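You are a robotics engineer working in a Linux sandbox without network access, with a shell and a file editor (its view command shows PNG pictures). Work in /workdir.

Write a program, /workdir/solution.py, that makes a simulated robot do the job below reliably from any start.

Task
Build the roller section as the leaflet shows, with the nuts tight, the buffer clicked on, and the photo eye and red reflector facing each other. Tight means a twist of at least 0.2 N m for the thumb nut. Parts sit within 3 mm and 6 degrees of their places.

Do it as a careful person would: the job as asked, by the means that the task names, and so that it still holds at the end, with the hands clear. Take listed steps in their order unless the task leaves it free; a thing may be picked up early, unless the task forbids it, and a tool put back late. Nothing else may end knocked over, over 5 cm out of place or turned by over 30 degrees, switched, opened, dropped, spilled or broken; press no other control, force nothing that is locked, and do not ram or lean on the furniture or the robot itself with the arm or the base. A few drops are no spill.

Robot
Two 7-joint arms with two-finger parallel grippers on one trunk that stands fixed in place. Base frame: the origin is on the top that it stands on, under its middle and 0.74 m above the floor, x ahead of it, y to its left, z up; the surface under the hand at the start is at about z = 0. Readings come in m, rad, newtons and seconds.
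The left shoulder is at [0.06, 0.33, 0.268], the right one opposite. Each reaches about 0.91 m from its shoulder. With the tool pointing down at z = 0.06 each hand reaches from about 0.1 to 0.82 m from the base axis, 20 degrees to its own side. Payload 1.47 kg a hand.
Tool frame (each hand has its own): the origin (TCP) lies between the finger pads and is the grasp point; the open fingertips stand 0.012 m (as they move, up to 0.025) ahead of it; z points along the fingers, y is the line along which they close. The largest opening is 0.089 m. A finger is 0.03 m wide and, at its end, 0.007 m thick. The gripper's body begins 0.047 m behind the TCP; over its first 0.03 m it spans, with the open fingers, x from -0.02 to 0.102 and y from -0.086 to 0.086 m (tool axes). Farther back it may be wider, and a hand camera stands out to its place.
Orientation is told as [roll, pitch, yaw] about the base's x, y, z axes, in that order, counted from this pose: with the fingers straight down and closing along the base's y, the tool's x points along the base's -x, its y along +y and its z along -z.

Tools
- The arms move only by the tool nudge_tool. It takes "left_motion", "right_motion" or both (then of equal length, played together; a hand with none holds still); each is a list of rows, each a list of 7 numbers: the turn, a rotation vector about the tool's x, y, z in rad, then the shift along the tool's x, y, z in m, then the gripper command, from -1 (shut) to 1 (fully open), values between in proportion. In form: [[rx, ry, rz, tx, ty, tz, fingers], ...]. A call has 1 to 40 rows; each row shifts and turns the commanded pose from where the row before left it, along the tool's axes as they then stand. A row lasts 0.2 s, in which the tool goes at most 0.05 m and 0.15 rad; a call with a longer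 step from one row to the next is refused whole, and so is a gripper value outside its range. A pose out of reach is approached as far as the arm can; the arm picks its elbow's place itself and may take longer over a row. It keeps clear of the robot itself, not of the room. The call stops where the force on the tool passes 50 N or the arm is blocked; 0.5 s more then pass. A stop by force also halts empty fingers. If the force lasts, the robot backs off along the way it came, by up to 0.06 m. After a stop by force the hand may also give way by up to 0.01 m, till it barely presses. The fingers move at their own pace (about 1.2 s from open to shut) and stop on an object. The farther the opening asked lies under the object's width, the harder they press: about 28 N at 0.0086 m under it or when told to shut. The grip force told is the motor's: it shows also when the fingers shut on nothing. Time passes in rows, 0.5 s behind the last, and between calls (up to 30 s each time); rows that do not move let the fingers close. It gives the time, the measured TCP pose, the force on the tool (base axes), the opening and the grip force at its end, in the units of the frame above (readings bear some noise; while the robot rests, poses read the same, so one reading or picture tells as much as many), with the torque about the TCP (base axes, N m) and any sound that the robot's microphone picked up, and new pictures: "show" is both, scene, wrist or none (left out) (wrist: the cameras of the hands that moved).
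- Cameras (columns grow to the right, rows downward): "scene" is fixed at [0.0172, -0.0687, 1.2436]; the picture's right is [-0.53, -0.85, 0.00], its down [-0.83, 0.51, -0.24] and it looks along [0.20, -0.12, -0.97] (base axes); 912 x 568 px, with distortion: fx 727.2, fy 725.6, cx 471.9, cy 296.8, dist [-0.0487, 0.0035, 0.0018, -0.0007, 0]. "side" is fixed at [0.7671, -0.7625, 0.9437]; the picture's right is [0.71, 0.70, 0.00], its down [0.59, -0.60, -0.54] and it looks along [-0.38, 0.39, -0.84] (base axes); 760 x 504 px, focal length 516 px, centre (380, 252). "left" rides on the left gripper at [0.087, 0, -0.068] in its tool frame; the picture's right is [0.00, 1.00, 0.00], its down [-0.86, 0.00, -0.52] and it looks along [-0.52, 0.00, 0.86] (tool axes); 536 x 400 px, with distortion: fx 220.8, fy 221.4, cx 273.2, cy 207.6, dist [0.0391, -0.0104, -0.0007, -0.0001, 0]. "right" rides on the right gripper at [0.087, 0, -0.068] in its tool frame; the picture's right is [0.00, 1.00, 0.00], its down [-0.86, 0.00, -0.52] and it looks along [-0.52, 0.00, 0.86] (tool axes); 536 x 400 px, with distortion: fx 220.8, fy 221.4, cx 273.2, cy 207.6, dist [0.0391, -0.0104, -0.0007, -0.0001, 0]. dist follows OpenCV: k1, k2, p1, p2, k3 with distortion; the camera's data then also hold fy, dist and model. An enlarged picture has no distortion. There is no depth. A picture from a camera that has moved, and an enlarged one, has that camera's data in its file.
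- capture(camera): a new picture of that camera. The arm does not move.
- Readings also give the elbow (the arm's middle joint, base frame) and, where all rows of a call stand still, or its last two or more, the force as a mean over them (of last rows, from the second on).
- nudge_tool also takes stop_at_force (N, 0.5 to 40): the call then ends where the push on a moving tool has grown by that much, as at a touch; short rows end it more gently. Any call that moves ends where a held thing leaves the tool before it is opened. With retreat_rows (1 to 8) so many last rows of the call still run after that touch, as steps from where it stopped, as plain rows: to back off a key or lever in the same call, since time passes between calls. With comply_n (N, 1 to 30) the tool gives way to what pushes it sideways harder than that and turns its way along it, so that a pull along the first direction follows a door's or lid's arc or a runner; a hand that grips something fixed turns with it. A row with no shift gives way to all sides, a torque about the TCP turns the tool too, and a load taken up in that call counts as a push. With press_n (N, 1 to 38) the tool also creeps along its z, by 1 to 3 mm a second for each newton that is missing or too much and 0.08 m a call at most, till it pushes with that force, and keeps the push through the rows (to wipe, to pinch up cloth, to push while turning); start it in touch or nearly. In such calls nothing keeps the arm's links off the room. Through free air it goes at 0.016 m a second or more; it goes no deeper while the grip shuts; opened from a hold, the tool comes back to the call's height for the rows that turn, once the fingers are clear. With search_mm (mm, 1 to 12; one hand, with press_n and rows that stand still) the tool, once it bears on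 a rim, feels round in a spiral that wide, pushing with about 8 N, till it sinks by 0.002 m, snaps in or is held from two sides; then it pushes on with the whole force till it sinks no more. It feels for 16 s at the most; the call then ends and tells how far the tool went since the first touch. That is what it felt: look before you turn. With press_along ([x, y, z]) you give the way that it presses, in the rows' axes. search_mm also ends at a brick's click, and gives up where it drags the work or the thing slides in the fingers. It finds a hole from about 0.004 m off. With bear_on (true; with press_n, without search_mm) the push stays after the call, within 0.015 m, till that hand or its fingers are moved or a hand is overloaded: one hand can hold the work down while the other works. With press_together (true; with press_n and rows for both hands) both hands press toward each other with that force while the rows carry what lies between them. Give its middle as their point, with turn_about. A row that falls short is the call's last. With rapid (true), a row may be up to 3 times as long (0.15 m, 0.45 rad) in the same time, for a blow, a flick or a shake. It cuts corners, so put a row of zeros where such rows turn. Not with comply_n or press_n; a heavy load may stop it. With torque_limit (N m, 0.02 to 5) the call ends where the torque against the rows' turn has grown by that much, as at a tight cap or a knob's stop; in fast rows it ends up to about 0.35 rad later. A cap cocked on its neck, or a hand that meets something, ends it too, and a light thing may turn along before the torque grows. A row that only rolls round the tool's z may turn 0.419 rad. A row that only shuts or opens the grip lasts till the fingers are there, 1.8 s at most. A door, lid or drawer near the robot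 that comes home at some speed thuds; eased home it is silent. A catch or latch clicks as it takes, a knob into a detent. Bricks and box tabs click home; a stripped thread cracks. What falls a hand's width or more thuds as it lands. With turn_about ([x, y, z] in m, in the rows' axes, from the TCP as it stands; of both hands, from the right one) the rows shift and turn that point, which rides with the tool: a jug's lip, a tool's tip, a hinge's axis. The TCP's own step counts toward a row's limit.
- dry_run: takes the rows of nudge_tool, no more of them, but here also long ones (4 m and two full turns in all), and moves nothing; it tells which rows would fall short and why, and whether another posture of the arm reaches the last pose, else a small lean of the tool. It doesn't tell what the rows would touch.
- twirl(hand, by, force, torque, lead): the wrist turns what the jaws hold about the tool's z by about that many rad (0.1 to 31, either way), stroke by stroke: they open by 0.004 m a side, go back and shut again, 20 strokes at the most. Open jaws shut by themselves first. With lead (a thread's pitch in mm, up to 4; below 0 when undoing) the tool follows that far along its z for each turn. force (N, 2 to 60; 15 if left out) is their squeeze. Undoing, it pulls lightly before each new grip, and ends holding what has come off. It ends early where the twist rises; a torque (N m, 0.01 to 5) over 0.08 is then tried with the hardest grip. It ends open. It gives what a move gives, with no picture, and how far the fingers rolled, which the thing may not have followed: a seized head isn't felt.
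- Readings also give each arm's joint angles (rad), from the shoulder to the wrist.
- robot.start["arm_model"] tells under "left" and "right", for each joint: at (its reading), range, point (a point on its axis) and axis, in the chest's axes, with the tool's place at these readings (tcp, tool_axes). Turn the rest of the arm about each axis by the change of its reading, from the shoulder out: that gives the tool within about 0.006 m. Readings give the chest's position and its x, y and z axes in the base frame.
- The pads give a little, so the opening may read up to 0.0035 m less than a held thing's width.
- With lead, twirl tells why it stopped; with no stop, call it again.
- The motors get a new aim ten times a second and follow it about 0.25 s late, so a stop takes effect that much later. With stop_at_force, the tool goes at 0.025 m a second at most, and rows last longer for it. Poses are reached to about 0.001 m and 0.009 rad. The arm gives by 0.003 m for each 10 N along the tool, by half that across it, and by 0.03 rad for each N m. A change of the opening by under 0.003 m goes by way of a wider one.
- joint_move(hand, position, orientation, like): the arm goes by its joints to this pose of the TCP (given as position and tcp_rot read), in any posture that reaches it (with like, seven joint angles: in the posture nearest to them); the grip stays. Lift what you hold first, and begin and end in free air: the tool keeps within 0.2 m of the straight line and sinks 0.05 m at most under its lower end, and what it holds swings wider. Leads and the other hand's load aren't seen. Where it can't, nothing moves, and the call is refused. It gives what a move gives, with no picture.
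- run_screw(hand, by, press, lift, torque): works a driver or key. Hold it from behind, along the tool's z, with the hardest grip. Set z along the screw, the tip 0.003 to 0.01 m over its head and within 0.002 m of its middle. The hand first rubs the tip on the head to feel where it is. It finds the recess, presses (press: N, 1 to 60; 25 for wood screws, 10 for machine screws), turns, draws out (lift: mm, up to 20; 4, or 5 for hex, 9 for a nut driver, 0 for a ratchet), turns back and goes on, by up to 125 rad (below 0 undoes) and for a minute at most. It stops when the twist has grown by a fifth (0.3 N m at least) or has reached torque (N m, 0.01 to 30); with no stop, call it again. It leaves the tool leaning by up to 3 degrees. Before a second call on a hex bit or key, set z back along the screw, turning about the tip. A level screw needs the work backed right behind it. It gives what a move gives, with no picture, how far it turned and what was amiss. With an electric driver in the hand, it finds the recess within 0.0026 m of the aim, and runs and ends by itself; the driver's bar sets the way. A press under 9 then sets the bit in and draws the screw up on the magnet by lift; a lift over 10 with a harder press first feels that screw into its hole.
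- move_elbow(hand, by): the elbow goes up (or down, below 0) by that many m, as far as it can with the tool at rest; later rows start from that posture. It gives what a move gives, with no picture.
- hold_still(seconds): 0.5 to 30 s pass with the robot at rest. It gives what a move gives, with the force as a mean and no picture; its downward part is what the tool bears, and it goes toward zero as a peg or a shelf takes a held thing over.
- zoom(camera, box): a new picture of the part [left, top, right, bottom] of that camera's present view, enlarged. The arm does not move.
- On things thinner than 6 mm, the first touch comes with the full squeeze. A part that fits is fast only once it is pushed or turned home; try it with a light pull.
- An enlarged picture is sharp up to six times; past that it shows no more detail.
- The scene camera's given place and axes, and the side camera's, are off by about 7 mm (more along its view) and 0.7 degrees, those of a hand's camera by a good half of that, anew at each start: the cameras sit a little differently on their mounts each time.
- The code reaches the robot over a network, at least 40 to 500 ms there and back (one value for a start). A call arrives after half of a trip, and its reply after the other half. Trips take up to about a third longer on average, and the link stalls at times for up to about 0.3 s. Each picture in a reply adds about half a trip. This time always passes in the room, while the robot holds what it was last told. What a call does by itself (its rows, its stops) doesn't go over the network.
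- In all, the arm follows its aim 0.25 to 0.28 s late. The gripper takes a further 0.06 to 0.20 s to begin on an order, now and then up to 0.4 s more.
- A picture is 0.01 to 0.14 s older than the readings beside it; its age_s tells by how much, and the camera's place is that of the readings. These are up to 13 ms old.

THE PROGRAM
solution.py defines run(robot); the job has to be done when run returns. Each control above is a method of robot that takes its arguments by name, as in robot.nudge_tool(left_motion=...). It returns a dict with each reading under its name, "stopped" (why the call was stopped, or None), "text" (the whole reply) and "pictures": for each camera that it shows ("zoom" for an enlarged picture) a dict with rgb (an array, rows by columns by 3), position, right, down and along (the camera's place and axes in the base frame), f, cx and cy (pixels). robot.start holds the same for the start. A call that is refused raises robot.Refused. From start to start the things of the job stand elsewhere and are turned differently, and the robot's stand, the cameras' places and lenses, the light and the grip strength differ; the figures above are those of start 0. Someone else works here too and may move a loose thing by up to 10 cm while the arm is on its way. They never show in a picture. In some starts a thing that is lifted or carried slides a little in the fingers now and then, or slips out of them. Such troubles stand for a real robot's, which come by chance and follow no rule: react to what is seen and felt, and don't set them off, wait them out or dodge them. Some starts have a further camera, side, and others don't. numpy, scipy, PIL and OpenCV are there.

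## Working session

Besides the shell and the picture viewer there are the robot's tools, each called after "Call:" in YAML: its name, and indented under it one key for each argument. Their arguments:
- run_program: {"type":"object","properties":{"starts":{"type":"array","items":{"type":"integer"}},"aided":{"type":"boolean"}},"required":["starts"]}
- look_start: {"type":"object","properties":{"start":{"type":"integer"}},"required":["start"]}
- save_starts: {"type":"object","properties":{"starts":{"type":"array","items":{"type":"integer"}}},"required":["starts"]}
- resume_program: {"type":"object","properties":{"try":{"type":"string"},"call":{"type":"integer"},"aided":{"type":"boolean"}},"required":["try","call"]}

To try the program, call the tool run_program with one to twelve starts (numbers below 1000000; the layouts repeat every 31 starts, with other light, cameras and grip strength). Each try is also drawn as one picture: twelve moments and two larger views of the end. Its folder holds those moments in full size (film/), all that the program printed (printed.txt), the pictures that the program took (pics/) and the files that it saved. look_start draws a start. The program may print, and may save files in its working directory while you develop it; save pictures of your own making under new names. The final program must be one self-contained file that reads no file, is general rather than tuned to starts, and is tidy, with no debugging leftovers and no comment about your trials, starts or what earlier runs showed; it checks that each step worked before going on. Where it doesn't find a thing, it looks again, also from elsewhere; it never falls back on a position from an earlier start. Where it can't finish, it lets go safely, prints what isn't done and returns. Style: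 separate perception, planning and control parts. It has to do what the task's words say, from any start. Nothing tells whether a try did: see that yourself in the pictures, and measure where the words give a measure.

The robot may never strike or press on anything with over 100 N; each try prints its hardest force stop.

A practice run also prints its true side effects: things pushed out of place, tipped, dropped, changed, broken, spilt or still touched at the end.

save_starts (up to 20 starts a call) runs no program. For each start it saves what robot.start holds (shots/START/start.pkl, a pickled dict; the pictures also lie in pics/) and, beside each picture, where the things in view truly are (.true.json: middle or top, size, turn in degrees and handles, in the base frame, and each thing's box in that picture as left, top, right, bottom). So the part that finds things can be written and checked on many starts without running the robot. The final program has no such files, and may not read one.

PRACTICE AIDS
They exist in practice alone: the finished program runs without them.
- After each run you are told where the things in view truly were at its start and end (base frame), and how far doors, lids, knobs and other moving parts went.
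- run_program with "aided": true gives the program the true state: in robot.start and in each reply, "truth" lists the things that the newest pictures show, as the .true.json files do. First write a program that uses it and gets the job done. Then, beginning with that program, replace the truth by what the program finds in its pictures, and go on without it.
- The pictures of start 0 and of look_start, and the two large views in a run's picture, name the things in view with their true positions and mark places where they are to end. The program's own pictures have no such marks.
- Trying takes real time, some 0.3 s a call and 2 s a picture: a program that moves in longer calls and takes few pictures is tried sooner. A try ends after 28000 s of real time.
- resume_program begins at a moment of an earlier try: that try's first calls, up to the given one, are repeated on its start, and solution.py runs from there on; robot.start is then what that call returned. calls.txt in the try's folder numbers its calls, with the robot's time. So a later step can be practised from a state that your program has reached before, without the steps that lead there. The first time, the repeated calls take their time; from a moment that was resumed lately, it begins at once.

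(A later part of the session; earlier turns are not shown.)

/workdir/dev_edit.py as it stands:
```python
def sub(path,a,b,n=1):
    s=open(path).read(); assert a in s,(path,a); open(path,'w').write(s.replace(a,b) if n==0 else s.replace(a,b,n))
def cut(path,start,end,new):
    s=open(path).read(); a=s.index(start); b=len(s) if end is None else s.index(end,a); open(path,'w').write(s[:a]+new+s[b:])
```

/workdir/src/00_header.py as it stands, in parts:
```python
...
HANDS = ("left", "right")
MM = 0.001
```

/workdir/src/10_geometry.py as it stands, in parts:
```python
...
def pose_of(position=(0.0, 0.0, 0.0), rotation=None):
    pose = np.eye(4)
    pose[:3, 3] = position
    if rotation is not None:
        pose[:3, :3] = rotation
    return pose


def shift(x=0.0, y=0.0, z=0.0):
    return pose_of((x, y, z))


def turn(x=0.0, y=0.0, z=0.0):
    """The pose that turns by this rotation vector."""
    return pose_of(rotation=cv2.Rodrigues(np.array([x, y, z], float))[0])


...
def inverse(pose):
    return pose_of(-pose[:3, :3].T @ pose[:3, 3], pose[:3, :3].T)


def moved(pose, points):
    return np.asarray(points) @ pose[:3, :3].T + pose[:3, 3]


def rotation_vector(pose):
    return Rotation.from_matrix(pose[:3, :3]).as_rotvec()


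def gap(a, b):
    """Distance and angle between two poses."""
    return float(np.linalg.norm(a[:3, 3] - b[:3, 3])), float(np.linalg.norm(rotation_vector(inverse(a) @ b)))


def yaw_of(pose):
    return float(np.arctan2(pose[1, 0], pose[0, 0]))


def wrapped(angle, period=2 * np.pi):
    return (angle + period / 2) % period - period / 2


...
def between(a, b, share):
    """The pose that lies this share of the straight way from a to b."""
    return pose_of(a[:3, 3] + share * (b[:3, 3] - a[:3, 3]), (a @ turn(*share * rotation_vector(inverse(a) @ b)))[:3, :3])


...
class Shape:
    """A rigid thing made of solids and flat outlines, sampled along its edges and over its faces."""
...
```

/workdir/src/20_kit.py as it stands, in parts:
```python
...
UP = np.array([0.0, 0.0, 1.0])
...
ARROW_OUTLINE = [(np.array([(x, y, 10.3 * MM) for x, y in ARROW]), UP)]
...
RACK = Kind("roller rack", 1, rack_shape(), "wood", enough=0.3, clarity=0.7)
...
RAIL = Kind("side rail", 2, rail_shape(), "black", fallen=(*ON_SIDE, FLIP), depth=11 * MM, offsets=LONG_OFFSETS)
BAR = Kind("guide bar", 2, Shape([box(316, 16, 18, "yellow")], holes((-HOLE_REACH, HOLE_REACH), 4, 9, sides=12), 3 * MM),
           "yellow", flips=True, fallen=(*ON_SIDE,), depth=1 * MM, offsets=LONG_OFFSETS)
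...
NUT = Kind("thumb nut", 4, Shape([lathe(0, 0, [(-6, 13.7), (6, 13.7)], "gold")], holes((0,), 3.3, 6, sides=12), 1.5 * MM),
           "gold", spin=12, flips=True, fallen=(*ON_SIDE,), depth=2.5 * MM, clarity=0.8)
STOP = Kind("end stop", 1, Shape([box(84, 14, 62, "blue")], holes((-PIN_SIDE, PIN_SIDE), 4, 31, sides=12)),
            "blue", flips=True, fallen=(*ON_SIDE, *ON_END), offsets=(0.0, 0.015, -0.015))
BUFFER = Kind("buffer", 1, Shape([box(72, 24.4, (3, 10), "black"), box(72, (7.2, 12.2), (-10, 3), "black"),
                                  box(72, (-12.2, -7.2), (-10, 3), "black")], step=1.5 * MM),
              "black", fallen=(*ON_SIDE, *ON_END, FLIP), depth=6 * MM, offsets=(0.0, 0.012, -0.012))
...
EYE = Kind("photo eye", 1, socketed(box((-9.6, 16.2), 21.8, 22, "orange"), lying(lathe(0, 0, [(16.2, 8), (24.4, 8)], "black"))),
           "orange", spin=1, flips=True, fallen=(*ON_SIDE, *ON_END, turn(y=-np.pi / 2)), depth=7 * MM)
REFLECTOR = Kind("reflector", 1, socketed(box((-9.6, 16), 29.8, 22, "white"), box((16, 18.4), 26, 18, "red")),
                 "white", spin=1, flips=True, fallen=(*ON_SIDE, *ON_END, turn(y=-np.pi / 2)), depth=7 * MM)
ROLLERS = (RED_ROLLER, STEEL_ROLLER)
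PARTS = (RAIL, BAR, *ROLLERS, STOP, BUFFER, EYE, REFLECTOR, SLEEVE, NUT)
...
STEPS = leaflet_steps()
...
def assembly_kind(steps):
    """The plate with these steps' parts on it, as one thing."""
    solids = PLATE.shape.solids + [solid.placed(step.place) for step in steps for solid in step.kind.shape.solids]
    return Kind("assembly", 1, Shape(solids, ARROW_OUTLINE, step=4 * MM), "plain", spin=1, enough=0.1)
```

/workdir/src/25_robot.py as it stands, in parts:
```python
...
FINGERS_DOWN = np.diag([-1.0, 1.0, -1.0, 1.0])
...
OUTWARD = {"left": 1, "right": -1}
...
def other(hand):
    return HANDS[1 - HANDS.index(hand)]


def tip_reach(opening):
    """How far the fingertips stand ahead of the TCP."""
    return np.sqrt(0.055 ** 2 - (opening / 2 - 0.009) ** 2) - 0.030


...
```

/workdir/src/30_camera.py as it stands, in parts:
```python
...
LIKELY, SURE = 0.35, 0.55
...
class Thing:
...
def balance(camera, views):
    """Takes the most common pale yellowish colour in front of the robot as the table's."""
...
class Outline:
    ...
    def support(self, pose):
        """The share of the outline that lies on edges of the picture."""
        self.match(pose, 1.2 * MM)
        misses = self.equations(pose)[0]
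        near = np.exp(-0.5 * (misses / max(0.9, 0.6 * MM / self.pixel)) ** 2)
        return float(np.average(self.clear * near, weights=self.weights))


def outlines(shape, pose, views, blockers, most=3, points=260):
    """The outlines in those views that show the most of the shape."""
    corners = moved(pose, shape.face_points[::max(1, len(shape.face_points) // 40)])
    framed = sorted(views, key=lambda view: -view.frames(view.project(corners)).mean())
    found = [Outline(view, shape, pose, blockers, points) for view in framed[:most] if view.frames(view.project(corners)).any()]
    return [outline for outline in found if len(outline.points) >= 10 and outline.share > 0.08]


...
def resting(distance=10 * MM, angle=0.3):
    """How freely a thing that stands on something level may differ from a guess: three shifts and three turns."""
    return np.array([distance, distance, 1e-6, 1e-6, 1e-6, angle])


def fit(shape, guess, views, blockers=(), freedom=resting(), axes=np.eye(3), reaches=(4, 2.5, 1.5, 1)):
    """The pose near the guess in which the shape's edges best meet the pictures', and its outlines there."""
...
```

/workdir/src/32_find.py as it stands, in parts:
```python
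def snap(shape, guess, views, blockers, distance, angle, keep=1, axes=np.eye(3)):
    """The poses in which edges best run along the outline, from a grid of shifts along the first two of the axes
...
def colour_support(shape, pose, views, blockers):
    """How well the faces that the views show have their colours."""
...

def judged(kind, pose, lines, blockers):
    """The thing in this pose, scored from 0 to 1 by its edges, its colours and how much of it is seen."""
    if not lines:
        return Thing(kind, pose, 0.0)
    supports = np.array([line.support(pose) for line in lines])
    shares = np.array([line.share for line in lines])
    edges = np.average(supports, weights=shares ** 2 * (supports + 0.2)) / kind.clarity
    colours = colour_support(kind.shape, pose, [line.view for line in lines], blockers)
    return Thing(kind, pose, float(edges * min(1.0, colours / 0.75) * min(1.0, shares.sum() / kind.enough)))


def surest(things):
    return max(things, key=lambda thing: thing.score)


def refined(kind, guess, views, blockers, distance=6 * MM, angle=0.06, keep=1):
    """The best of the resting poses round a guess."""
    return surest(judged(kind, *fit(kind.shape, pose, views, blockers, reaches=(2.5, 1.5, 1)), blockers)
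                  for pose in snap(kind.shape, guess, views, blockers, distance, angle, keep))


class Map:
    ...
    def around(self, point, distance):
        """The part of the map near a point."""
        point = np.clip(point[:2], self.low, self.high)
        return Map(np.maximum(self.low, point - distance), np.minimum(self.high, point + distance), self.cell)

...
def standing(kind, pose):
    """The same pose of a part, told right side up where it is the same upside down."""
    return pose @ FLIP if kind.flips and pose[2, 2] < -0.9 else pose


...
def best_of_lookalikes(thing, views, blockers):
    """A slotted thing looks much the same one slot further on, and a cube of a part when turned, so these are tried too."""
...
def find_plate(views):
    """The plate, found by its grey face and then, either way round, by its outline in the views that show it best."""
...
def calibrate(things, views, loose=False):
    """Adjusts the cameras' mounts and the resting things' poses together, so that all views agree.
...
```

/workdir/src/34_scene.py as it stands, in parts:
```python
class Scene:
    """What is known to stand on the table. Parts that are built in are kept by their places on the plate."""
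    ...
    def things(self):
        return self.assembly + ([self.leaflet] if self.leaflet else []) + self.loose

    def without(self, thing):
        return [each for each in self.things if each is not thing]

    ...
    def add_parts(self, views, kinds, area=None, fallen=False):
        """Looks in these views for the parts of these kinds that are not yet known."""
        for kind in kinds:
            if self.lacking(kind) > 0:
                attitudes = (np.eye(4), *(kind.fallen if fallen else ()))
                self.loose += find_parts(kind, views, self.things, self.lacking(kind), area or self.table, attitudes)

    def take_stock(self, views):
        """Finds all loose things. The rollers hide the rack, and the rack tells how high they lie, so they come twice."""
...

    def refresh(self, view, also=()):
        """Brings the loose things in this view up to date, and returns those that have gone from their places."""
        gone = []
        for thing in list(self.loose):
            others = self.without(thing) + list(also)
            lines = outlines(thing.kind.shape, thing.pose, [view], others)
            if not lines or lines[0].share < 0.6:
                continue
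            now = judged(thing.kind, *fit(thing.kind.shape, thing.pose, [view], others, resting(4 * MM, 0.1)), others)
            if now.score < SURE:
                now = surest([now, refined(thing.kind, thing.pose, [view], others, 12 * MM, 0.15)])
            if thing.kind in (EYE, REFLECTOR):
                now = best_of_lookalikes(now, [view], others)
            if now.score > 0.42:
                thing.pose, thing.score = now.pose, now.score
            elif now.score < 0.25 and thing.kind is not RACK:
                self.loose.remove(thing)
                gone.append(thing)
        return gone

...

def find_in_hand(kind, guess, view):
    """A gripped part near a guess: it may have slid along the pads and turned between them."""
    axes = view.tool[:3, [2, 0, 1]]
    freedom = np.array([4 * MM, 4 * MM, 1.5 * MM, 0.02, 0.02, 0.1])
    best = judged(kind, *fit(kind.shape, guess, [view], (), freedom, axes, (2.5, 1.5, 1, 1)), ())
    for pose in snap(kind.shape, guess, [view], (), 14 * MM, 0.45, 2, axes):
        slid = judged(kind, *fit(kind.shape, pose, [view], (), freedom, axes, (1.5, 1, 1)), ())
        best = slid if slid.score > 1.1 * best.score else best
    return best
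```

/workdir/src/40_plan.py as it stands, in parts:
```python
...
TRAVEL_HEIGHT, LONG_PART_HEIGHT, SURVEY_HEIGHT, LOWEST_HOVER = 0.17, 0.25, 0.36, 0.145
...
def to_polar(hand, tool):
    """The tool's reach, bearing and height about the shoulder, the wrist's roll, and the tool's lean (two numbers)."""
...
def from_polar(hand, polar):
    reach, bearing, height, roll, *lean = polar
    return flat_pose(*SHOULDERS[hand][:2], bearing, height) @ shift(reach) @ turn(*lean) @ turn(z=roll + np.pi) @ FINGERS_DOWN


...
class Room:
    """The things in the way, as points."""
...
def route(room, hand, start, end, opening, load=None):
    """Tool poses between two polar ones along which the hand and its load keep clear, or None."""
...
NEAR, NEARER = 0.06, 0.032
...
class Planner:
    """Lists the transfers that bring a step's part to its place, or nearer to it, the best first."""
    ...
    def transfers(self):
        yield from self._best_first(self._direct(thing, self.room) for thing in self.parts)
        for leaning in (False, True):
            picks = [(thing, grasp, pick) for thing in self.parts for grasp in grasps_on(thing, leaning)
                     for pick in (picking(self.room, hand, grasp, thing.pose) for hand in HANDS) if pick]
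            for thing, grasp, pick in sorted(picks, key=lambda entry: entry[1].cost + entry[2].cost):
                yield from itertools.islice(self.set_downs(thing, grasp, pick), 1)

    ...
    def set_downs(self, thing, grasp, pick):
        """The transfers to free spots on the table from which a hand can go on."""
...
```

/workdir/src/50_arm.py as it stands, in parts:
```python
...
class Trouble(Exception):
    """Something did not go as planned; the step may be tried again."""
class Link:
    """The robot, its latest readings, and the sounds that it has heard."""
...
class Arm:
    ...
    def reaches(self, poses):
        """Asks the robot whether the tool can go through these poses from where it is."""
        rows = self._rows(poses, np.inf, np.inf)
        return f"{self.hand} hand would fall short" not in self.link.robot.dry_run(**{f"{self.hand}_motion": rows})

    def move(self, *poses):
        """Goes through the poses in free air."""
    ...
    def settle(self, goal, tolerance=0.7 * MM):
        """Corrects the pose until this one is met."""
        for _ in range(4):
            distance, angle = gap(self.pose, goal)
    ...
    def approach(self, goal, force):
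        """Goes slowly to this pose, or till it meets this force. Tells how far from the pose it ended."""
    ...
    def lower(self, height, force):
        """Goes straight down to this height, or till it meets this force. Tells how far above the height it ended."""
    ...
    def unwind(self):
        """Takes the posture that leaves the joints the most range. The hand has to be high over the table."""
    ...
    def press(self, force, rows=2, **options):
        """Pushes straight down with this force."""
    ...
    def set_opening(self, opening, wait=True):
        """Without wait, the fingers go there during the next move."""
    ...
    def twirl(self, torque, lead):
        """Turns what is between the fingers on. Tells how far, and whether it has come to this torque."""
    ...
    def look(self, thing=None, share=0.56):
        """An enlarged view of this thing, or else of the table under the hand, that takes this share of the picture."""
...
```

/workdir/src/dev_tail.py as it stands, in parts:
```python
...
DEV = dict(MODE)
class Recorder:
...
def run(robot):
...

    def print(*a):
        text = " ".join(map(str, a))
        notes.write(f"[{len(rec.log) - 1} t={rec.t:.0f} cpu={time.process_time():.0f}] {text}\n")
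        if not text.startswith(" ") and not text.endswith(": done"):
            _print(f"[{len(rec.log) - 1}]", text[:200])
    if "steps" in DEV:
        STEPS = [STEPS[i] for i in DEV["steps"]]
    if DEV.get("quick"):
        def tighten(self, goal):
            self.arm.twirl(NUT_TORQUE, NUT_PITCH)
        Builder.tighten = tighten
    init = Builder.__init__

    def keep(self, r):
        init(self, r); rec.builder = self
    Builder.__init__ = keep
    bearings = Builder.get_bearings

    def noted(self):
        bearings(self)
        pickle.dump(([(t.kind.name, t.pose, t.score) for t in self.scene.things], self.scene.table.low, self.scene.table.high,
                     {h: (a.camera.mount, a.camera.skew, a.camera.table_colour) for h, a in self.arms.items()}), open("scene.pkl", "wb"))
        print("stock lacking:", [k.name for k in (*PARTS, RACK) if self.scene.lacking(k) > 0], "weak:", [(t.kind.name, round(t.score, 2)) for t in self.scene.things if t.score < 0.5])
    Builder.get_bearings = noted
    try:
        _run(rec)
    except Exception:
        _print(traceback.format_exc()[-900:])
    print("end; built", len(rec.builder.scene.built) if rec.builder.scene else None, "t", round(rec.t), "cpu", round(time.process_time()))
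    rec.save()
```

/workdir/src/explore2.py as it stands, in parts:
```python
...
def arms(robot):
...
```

```bash
cd /workdir && cat > /tmp/e2.py <<'E'
from dev_edit import *
F='src/32_find.py'
cut(F,'def judged(','def surest(','''def edge_support(pose, lines):
    """The share of the outlines that lies on edges; the views that show the most and the clearest count the most."""
    if not lines:
        return 0.0
    supports = np.array([line.support(pose) for line in lines])
    return float(np.average(supports, weights=np.array([line.share for line in lines]) ** 2 * (supports + 0.2)))


def judged(kind, pose, lines, blockers):
    """The thing in this pose, scored from 0 to 1 by its edges, its colours and how much of it is seen."""
    colours = colour_support(kind.shape, pose, [line.view for line in lines], blockers) if kind.tint else 1.0
    seen = sum(line.share for line in lines) / kind.enough
    return Thing(kind, pose, edge_support(pose, lines) / kind.clarity * min(1.0, colours / 0.75) * min(1.0, seen))


''')
sub('src/20_kit.py','''Shape(solids, ARROW_OUTLINE, step=4 * MM), "plain", spin=1, enough=0.1)''','''Shape(solids, ARROW_OUTLINE, step=4 * MM), "", spin=1, enough=0.1)''')
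S='src/34_scene.py'
cut(S,'    def refresh(self','def find_in_hand','''    def follow(self, thing, view):
        """A loose thing as this view shows it near its known pose, or None if too little of it is in view."""
        others = self.without(thing)
        lines = outlines(thing.kind.shape, thing.pose, [view], others)
        if not lines or lines[0].share < 0.6:
            return None
        now = judged(thing.kind, *fit(thing.kind.shape, thing.pose, [view], others, resting(4 * MM, 0.1)), others)
        if now.score < SURE:
            now = surest([now, refined(thing.kind, thing.pose, [view], others, 12 * MM, 0.15)])
        return best_of_lookalikes(now, [view], others) if thing.kind in (EYE, REFLECTOR) else now

    def refresh(self, view):
        """Brings the loose things in this view up to date, and returns those that have gone from their places."""
        gone = []
        for thing in list(self.loose):
            now = self.follow(thing, view)
            if now and now.score > 0.42:
                thing.pose, thing.score = now.pose, now.score
            elif now and now.score < 0.25 and thing.kind is not RACK:
                self.loose.remove(thing)
                gone.append(thing)
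        return gone

    def confirm(self, thing, view):
        """Whether a close view, which may show only a piece of a loose thing, has it in its known pose."""
        others = self.without(thing)
        pose, lines = fit(thing.kind.shape, thing.pose, [view], others, resting(2 * MM, 0.03), reaches=(2.5, 1.5, 1))
        print("  near", thing.kind.name, round(edge_support(pose, lines) / thing.kind.clarity, 2), [round(l.share, 2) for l in lines], np.round((pose - thing.pose)[:2, 3] / MM, 1))
        if edge_support(pose, lines) < 0.45 * thing.kind.clarity or gap(pose, thing.pose)[0] > 4 * MM:
            return False
        thing.pose = between(thing.pose, pose, 0.5)
        return True

    def refresh_plate(self, views, also=(), far=False):
        """Follows shifts of the plate, by all that is built on it. Tells whether it was recognised."""
        kind, before, others = assembly_kind(tuple(self.built)), self.plate.pose, self.loose + list(also)
        now = judged(kind, *fit(kind.shape, before, views, others, resting(3 * MM, 0.015)), others)
        if now.score < SURE:
            guesses = [before, *(snap(kind.shape, before, views, others, 0.11, 0.6, 5) if far else ())]
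            now = surest([now] + [refined(kind, guess, views, others, 20 * MM, 0.1) for guess in guesses])
        print("  plate", round(now.score, 2), np.round((now.pose - before)[:2, 3] / MM, 1))
        if now.score > 0.42:
            self.plate.pose = now.pose
        return now.score > 0.42

    def find_built(self, step, views):
        """A built-in part as these views show it at its place."""
        others = [thing for thing in self.things if not np.array_equal(thing.pose, self.plate.pose @ step.place)]
        freedom = np.array([4 * MM, 4 * MM, 2 * MM, 0.02, 0.02, 0.1])
        guesses = [self.plate.pose @ shift(z=height * MM) @ step.place for height in ((0, 6) if step.kind is NUT else (0,))]
        return surest(judged(step.kind, *fit(step.kind.shape, guess, views, others, freedom), others) for guess in guesses)


''')
E
./py /tmp/e2.py
cat > src/60_build.py <<'E'


# ======================================================================================================================
# Control: the job
# ======================================================================================================================

SURVEYS = (((0.5, 55), (0.5, 5), (0.5, -45), (0.27, -65), (0.27, 0), (0.27, 70)),
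           ((0.56, 75), (0.56, 30), (0.56, -20), (0.4, -70), (0.36, -30), (0.36, 35), (0.3, 100)))
PARKED = 0.5, 85
ATTEMPTS = 14
NUT_TORQUE, NUT_PITCH, THREAD_LENGTH = 0.35, 1.0, 6 * MM


class Impossible(Exception):
    """The job can't be finished."""


class Builder:
    """Works with one arm at a time. load is the transfer whose part is in the fingers, and inside the access by which
    the hand has gone down among things."""

    def __init__(self, robot):
        self.link = Link(robot)
        self.arms = {hand: Arm(self.link, hand) for hand in HANDS}
        self.arm, self.scene, self.load, self.inside = None, None, None, None
        self.done = []

    # Getting about

    def use(self, hand):
        """Makes this the working hand, with the other one out of its way."""
        if self.arm is not self.arms[hand]:
            self.arm = self.arms[other(hand)]
            self.swing(*PARKED)
            self.arm = self.arms[hand]
        if self.arm.wound_up:
            self.swing(PARKED[0], np.clip(OUTWARD[hand] * np.degrees(self.arm.polar[1]), -20, PARKED[1]))
            self.arm.unwind()

    def swing(self, reach, bearing, roll=0.0):
        """Goes high over the table to this reach and this bearing (degrees outward) from the shoulder."""
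        self.travel(from_polar(self.arm.hand, [reach, OUTWARD[self.arm.hand] * np.radians(bearing), SURVEY_HEIGHT, roll, 0, 0]))

    def way(self, start, end, opening, grasp=None, absent=None):
        room = Room(self.scene.without(absent) if self.scene else [])
        return route(room, self.arm.hand, start, to_polar(self.arm.hand, end), opening, grasp)

    def travel(self, end, opening=None):
        arm = self.arm
        poses = self.way(arm.polar, end, max(arm.opening, opening or 0.0), self.load and self.load.grasp)
        if poses is None:
            raise Trouble(f"there is no clear way for the {arm.hand} arm")
        if opening:
            arm.set_opening(opening, wait=False)
        arm.move(*poses)

    def enter(self, access, tool, distance):
        """Goes down from the hover to this distance before a pose."""
        self.inside = access
        self.arm.move(access.before(tool, distance))

    def withdraw(self):
        """Goes back up to the hover, the way it came."""
        access, here = self.inside, pose_of(self.arm.pose[:3, 3], self.arm.aim[:3, :3])
        rise = min(NEAR, max(0.0, access.hover[2, 3] - here[2, 3]))
        freed = shift(z=min(rise, 0.01 * bool(self.load))) @ here
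        self.arm.move(freed, access.before(freed, rise), pose_of(access.hover[:3, 3], here[:3, :3]))
        self.inside = None

    # Looking

    def view_of(self, position, height=SURVEY_HEIGHT, roll=0.0):
        """A view from as nearly above this position as the working arm gets."""
        polar = to_polar(self.arm.hand, shift(*position[:2], height) @ FINGERS_DOWN)
        polar[0], polar[3] = np.clip(polar[0], 0.27, 0.58 if height > 0.3 else 0.62), roll
        self.travel(from_polar(self.arm.hand, polar))
        return self.arm.look()

    def survey(self, stations):
        """Views of the whole table from both hands."""
        views = []
        for hand in HANDS if self.arm is not self.arms["right"] else HANDS[::-1]:
            self.use(hand)
            for reach, bearing in stations:
                self.swing(reach, bearing)
                views.append(self.arm.look())
        return views

    def plate_views(self, plate):
        """Views of the plate from opposite sides with each hand."""
        views = []
        for hand in (self.arm.hand, other(self.arm.hand)):
            self.use(hand)
            for roll in (1.5, 0.0, -1.5):
                views.append(self.view_of(plate.pose[:3, 3], 0.29 if roll else 0.2, roll))
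        return views

    def get_bearings(self):
        views = self.survey(SURVEYS[0])
        for arm in self.arms.values():
            balance(arm.camera, [view for view in views if view.camera is arm.camera])
        plate = find_plate(views)
        if plate is None:
            views += self.survey(SURVEYS[1])
            plate = find_plate(views)
        if plate is None:
            raise Impossible("the bed plate was not found")
        calibrate([plate], views, loose=True)
        self.scene = Scene(plate, views)
        views += self.plate_views(plate)
        calibrate([plate], views, loose=True)
        self.scene.take_stock(views)
        calibrate([plate] + [thing for thing in self.scene.loose if thing.score > 0.6 and thing.kind in (RAIL, BAR, STOP)], views)
        if any(self.scene.lacking(kind) for kind in PARTS):
            self.scene.add_parts(self.survey(SURVEYS[1]), PARTS, fallen=True)

    def look_round(self):
        """Checks the loose things under the hand, and looks for any that have gone. Tells whether none has."""
        view = self.arm.look()
        gone = self.scene.refresh(view)
        for thing in gone:
            print(f"a {thing.kind.name} is no longer where it was")
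            self.seek(thing.kind, thing.pose[:3, 3], [view])
        return not gone

    def seek(self, kind, position, views=()):
        """Looks for a lacking part round a position, from one side after another. Tells whether it was found."""
        views, lacking = list(views), self.scene.lacking(kind)
        for roll in (0.0, 1.6, -1.6):
            views.append(self.view_of(position, roll=roll))
            self.scene.add_parts(views, [kind], self.scene.table.around(position, 0.2 + kind.shape.radius), fallen=True)
            if self.scene.lacking(kind) < max(lacking, 1):
                return True
        return False

    def require(self, kind):
        """Makes sure that a loose part of this kind is known, if need be by new surveys."""
        for stations in (*SURVEYS, None):
            if any(thing.kind is kind for thing in self.scene.loose):
                return
            if stations:
                self.scene.add_parts(self.survey(stations), PARTS, fallen=True)
        raise Impossible(f"no {kind.name} was found")

    def watch_plate(self):
        """Brings the plate's pose up to date from the hover, or from higher up if that fails."""
        scene, before, hover = self.scene, self.scene.plate.pose, self.arm.aim
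        if not scene.refresh_plate([self.arm.look(share=0.7)], self.held()):
            for roll in (0.0, 1.5, -1.5):
                if scene.refresh_plate([self.view_of(before[:3, 3], roll=roll)], self.held(), far=True):
                    break
            else:
                raise Trouble("the bed plate was not recognised")
            self.travel(hover)
        if gap(before, scene.plate.pose)[0] > 0.015 or gap(before, scene.plate.pose)[1] > 0.08:
            raise Trouble("the bed plate has moved")

    def held(self):
        return [Thing(self.load.grasp.kind, self.arm.pose @ inverse(self.load.grasp.hold))] if self.load else []

    def holding(self):
        return self.arm.opening > self.load.grasp.width - 6 * MM

    def check_load(self):
        """Makes sure that the part is still held, and notes if it has slid or turned between the pads."""
        arm, grasp, (guess,) = self.arm, self.load.grasp, self.held()
        if not self.holding():
            raise Trouble(f"the {grasp.kind.name} has left the fingers")
        found = find_in_hand(grasp.kind, guess.pose, arm.look(guess))
        change = inverse(arm.pose) @ found.pose @ grasp.hold
        slide = (moved(change, inverse(grasp.hold)[:3, 3]) - inverse(grasp.hold)[:3, 3]) * (1, 0, 1)
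        pitch = rotation_vector(change)[1]
        print("  in hand", grasp.kind.name, round(found.score, 2), np.round(slide / MM, 1), round(np.degrees(pitch), 1))
        turned = abs(pitch) > (0.07 if grasp.kind in ROLLERS else 3 * MM / grasp.kind.shape.radius)
        if found.score > 0.3 and (turned or np.linalg.norm(slide) > 2.5 * MM):
            part = inverse(grasp.hold)
            grasp.hold = inverse(pose_of(part[:3, 3] + slide, (turn(y=pitch * turned) @ part)[:3, :3]))

    # Handling parts

    def choose(self, step):
        """The best transfer that the robot confirms to be in reach."""
        for transfer in itertools.islice(Planner(self.scene, step, self.arm.hand).transfers(), 40):
            self.use(transfer.pick.hand)
            pick, put = transfer.pick, transfer.put
            going = self.way(self.arm.polar, pick.hover, pick.opening)
            carrying = self.way(to_polar(pick.hand, pick.hover), put.hover, transfer.grasp.width, transfer.grasp, transfer.thing)
            if going and carrying and self.arm.reaches([*thinned(going), pick.tool, pick.hover, *thinned(carrying), put.tool]):
                return transfer
        raise Trouble(f"no way was found to bring the {step.kind.name} to its place")

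    def close_in(self, transfer):
        """Brings the open hand near the part, looking on the way. Tells False if things have been moved."""
        thing, pick, planned = transfer.thing, transfer.pick, transfer.thing.pose
        for last in (False, True):
            self.travel(pick.hover, pick.opening)
            if not self.look_round():
                return False
            distance, angle = gap(planned, thing.pose)
            if distance > 4 * MM or (angle > 0.1 and thing.kind is not NUT):
                return False
            if thing.kind is NUT:
                thing.pose = pose_of(thing.pose[:3, 3], planned[:3, :3])
            self.enter(pick, thing.pose @ transfer.grasp.hold, NEAR)
            if last or self.scene.confirm(thing, self.arm.look(thing)):
                return True
            self.withdraw()

    def pick(self, transfer):
        arm, thing, grasp, pick = self.arm, transfer.thing, transfer.grasp, transfer.pick
        tool = thing.pose @ grasp.hold
        short = arm.approach(pick.before(tool, NEARER), 6)
        if short < 5 * MM:
            arm.settle(pick.before(tool, NEARER), np.clip((pick.opening - grasp.width) / 6, 0.6 * MM, 1.2 * MM))
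            short = arm.approach(tool, 6)
        if thing.kind in ROLLERS and 3 * MM < short < 0.022:
            short = arm.approach(tool, 16)
        if short > 4 * MM:
            raise Trouble(f"the fingers met something above the {thing.kind.name}")
        arm.set_opening(0.0)
        if not -5 * MM < arm.opening - grasp.width < 2.5 * MM:
            arm.set_opening(max(pick.opening, arm.opening + 6 * MM))
            raise Trouble(f"the fingers did not close on the {thing.kind.name}")
        error = inverse(tool) @ arm.pose
        grasp.hold = grasp.hold @ shift(error[0, 3], 0.0, error[2, 3]) @ turn(y=rotation_vector(error)[1])
        self.scene.loose.remove(thing)
        self.load = transfer
        self.withdraw()

    def let_go(self):
        self.arm.set_opening(self.inside.opening)
        self.load = None
        self.withdraw()

    def set_down(self, transfer):
        """Lays the held part on the table."""
        arm, kind = self.arm, transfer.grasp.kind
        self.travel(transfer.put.hover)
        self.check_load()
        tool = transfer.target @ transfer.grasp.hold
        self.enter(transfer.put, tool, NEAR)
        if arm.approach(transfer.put.before(tool, -3 * MM), 4) > 0.015:
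            raise Trouble(f"the {kind.name} met something on its way down")
        self.scene.loose.append(Thing(kind, standing(kind, transfer.target)))
        self.let_go()
        self.look_round()

    def build_in(self, step, transfer):
        """Brings the held part into its place and lets go of it."""
        place = inverse(self.scene.plate.pose) @ transfer.target
        self.travel(transfer.put.hover)
        for _ in range(3):
            self.check_load()
            self.watch_plate()
            goal = self.scene.plate.pose @ place @ transfer.grasp.hold
            self.enter(transfer.put, goal, step.entry + 6 * MM)
            self.arm.settle(transfer.put.before(goal, step.entry + 6 * MM))
            if self.seat(step.kind, goal[2, 3]):
                self.scene.built.append(step)
                self.let_go()
                return
            self.withdraw()
        raise Trouble(f"the {step.kind.name} does not go into its place")

    def seat(self, kind, height):
        """Lowers the held part, feeling for the way in where it catches. Tells whether the tool got down to this height;
        a nut only goes as far as the start of the thread."""
        arm = self.arm
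        wanted = height + (THREAD_LENGTH + 1.2 * MM if kind is NUT else 2 * MM)
        self.link.sounds = ""
        for _ in range(3):
            arm.lower(height - 2 * MM, 8)
            if kind is BUFFER and "snap" not in self.link.sounds and self.holding():
                arm.press(28, rows=8)
            if arm.pose[2, 3] > wanted and self.holding():
                arm.press(8, search_mm=3 if kind is NUT else 4)
            if not self.holding():
                raise Trouble(f"the {kind.name} has left the fingers")
            if arm.pose[2, 3] < wanted + 2.5 * MM * (kind is NUT) and (kind is not BUFFER or "snap" in self.link.sounds):
                return True
        return False

    def tighten(self, step, transfer):
        """Runs a nut down its stud till it is tight."""
        arm = self.arm
        self.travel(transfer.put.hover, transfer.put.opening)
        self.watch_plate()
        stud = self.scene.plate.pose @ step.place
        goal = pose_of(stud[:3, 3] + (tip_reach(transfer.grasp.width) - NUT.depth + THREAD_LENGTH) * UP, transfer.put.tool[:3, :3])
        self.enter(transfer.put, goal, 0.016)
        arm.settle(transfer.put.before(goal, 0.016))
        if arm.approach(goal, 6) > 3 * MM:
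            raise Trouble("the fingers met something above the thumb nut")
        turned = 0.0
        while turned < 2 * np.pi * (THREAD_LENGTH / MM + 2) / NUT_PITCH:
            angle, tight = arm.twirl(NUT_TORQUE, NUT_PITCH)
            turned += max(angle, np.pi)
            print("  twirl", angle, tight, self.link.reading["stopped"], round((arm.pose[2, 3] - goal[2, 3]) / MM, 1))
            if tight:
                self.withdraw()
                return
        raise Trouble("the thumb nut did not get tight")

    def verify(self, step):
        """Looks whether a part that felt seated is at its place. One that turns up elsewhere counts as loose again."""
        scene = self.scene
        place = scene.plate.pose @ step.place
        views = [self.arm.look(Thing(step.kind, place))]
        for roll in (1.2, -1.2, None):
            found = scene.find_built(step, views[-1:])
            print("  verify", round(found.score, 2), np.round((inverse(scene.plate.pose) @ (found.pose - place))[:3, 3] / MM, 1), round(np.degrees(wrapped(yaw_of(found.pose) - yaw_of(place))), 1))
            if found.score > 0.4 and np.linalg.norm((found.pose - place)[:2, 3]) < 6 * MM:
                return
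            if roll:
                views.append(self.view_of(place[:3, 3], 0.24, roll))
        scene.built.remove(step)
        if self.seek(step.kind, place[:3, 3], views):
            raise Trouble(f"the {step.kind.name} is not in its place")
        scene.built.append(step)

    def recover(self, step):
        """Gets the hand up and empty after trouble."""
        if self.inside:
            if not self.load:
                self.arm.set_opening(max(self.inside.opening, self.arm.opening))
            self.withdraw()
        if self.load and not self.holding():
            kind, self.load = self.load.grasp.kind, None
            self.seek(kind, self.arm.pose[:3, 3])
        if self.load:
            load = self.load
            for transfer in itertools.islice(Planner(self.scene, step, self.arm.hand).set_downs(load.thing, load.grasp, load.pick), 10):
                if self.way(self.arm.polar, transfer.put.hover, self.arm.opening, load.grasp):
                    return self.set_down(transfer)
            raise Impossible(f"there is no room to lay the {load.grasp.kind.name} down")

    def carry_out(self, step):
        transfer = None
        for _ in range(ATTEMPTS):
            try:
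                self.recover(step)
                if step not in self.scene.built:
                    self.require(step.kind)
                    transfer = self.choose(step)
                    if not self.close_in(transfer):
                        continue
                    self.pick(transfer)
                    if not transfer.final:
                        self.set_down(transfer)
                        continue
                    self.build_in(step, transfer)
                self.verify(step)
                if step.kind is NUT:
                    self.tighten(step, transfer)
                return
            except Trouble as trouble:
                print(f"{step.name}: {trouble}")
        raise Impossible(f"{step.name} could not be built in")

    def build(self):
        self.get_bearings()
        for step in STEPS:
            self.carry_out(step)
            self.done.append(step)
            print(f"{step.name}: done")

    def finish(self):
        """Lays down whatever is still held and takes the hand clear."""
        try:
            if self.inside or self.load:
                self.recover(STEPS[len(self.done)])
            self.swing(*PARKED)
        except (Impossible, Trouble) as reason:
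            print("The hand could not be put away:", reason)


def thinned(poses):
    return poses[::-max(3, len(poses) // 12 + 1)][::-1]


def run(robot):
    builder = Builder(robot)
    try:
        builder.build()
    except (Impossible, Trouble, robot.Refused) as reason:
        print(f"Giving up: {reason}. Not done:", ", ".join(step.name for step in STEPS[len(builder.done):]))
    builder.finish()
E
./py - <<'E'
from dev_edit import *
D='src/dev_tail.py'
cut(D,'    if DEV.get("quick"):','    init = Builder','''    if DEV.get("quick"):
        Builder.tighten = lambda self, step, transfer: None
''')
sub(D,'print("end; built", len(rec.builder.scene.built) if rec.builder.scene else None,','print("end; done", len(rec.builder.done),')
E
./mk "dict()"; timeout 500 ./py dev_plan.py 015_start5 015_start9 015_start1 015_start2
```

```text
2018 solution.py
015_start5 rai:r0.8 rai:r0.8 rol:l0.1 rol:r5.1 rol:r2.9 rol:l2.6 rol:r4.5 rol:l3.7 bar:r0.4 bar:r0.4 nut:r0.0 nut:r0.0 nut:r0.1 nut:l0.0 sto:l3.2/15deg>l0.7 buf:l0.8 sle:l1.9 sle:l1.4 eye:r2.7/30deg>r0.3 ref:l1.8/30deg>l0.1 69s
015_start9 rai:r0.8 rai:r1.3 rol:l0.2 rol:l5.0 rol:l5.1 rol:l5.1 rol:l5.1 rol:l2.6 bar:r0.4 bar:r0.4 nut:l0.1 nut:l0.1 nut:r0.1 nut:r1.7/15deg>r0.0 sto:l0.7 buf:l0.5 sle:r1.9 sle:l5.0 eye:l0.1 ref:r3.6 67s
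015_start1 rai:r0.8 rai:r1.5 rol:r0.8 rol:r3.2 rol:l5.1 rol:l2.5 rol:l2.3/30deg>l2.5 rol:l2.6 bar:r0.4 bar:r2.9 nut:l0.1 nut:l0.3 nut:r0.4 nut:l2.2 sto:l0.7 buf:l0.3 sle:l2.3 sle:l1.4 eye:l0.3 ref:r0.6 50s
015_start2 rai:l1.0 rai:l1.0 rol:l0.1 rol:l4.9 rol:l5.0 rol:l2.5 rol:l1.1/15deg>l2.4 rol:l2.6 bar:l0.5 bar:l0.7 nut:r0.7>l0.0 nut:r2.1>l0.0 nut:r4.5 nut:l1.8/30deg>l0.0 sto:l0.2 buf:l0.1 sle:r1.7>l1.8 sle:r5.0 eye:l4.0/30deg>l0.2 ref:l0.5 48s
```

```bash
cd /workdir && ./mk "dict(steps=[0,1,2,3,8,10,14,15,16,17,18,19])"
```

```text
2018 solution.py
```

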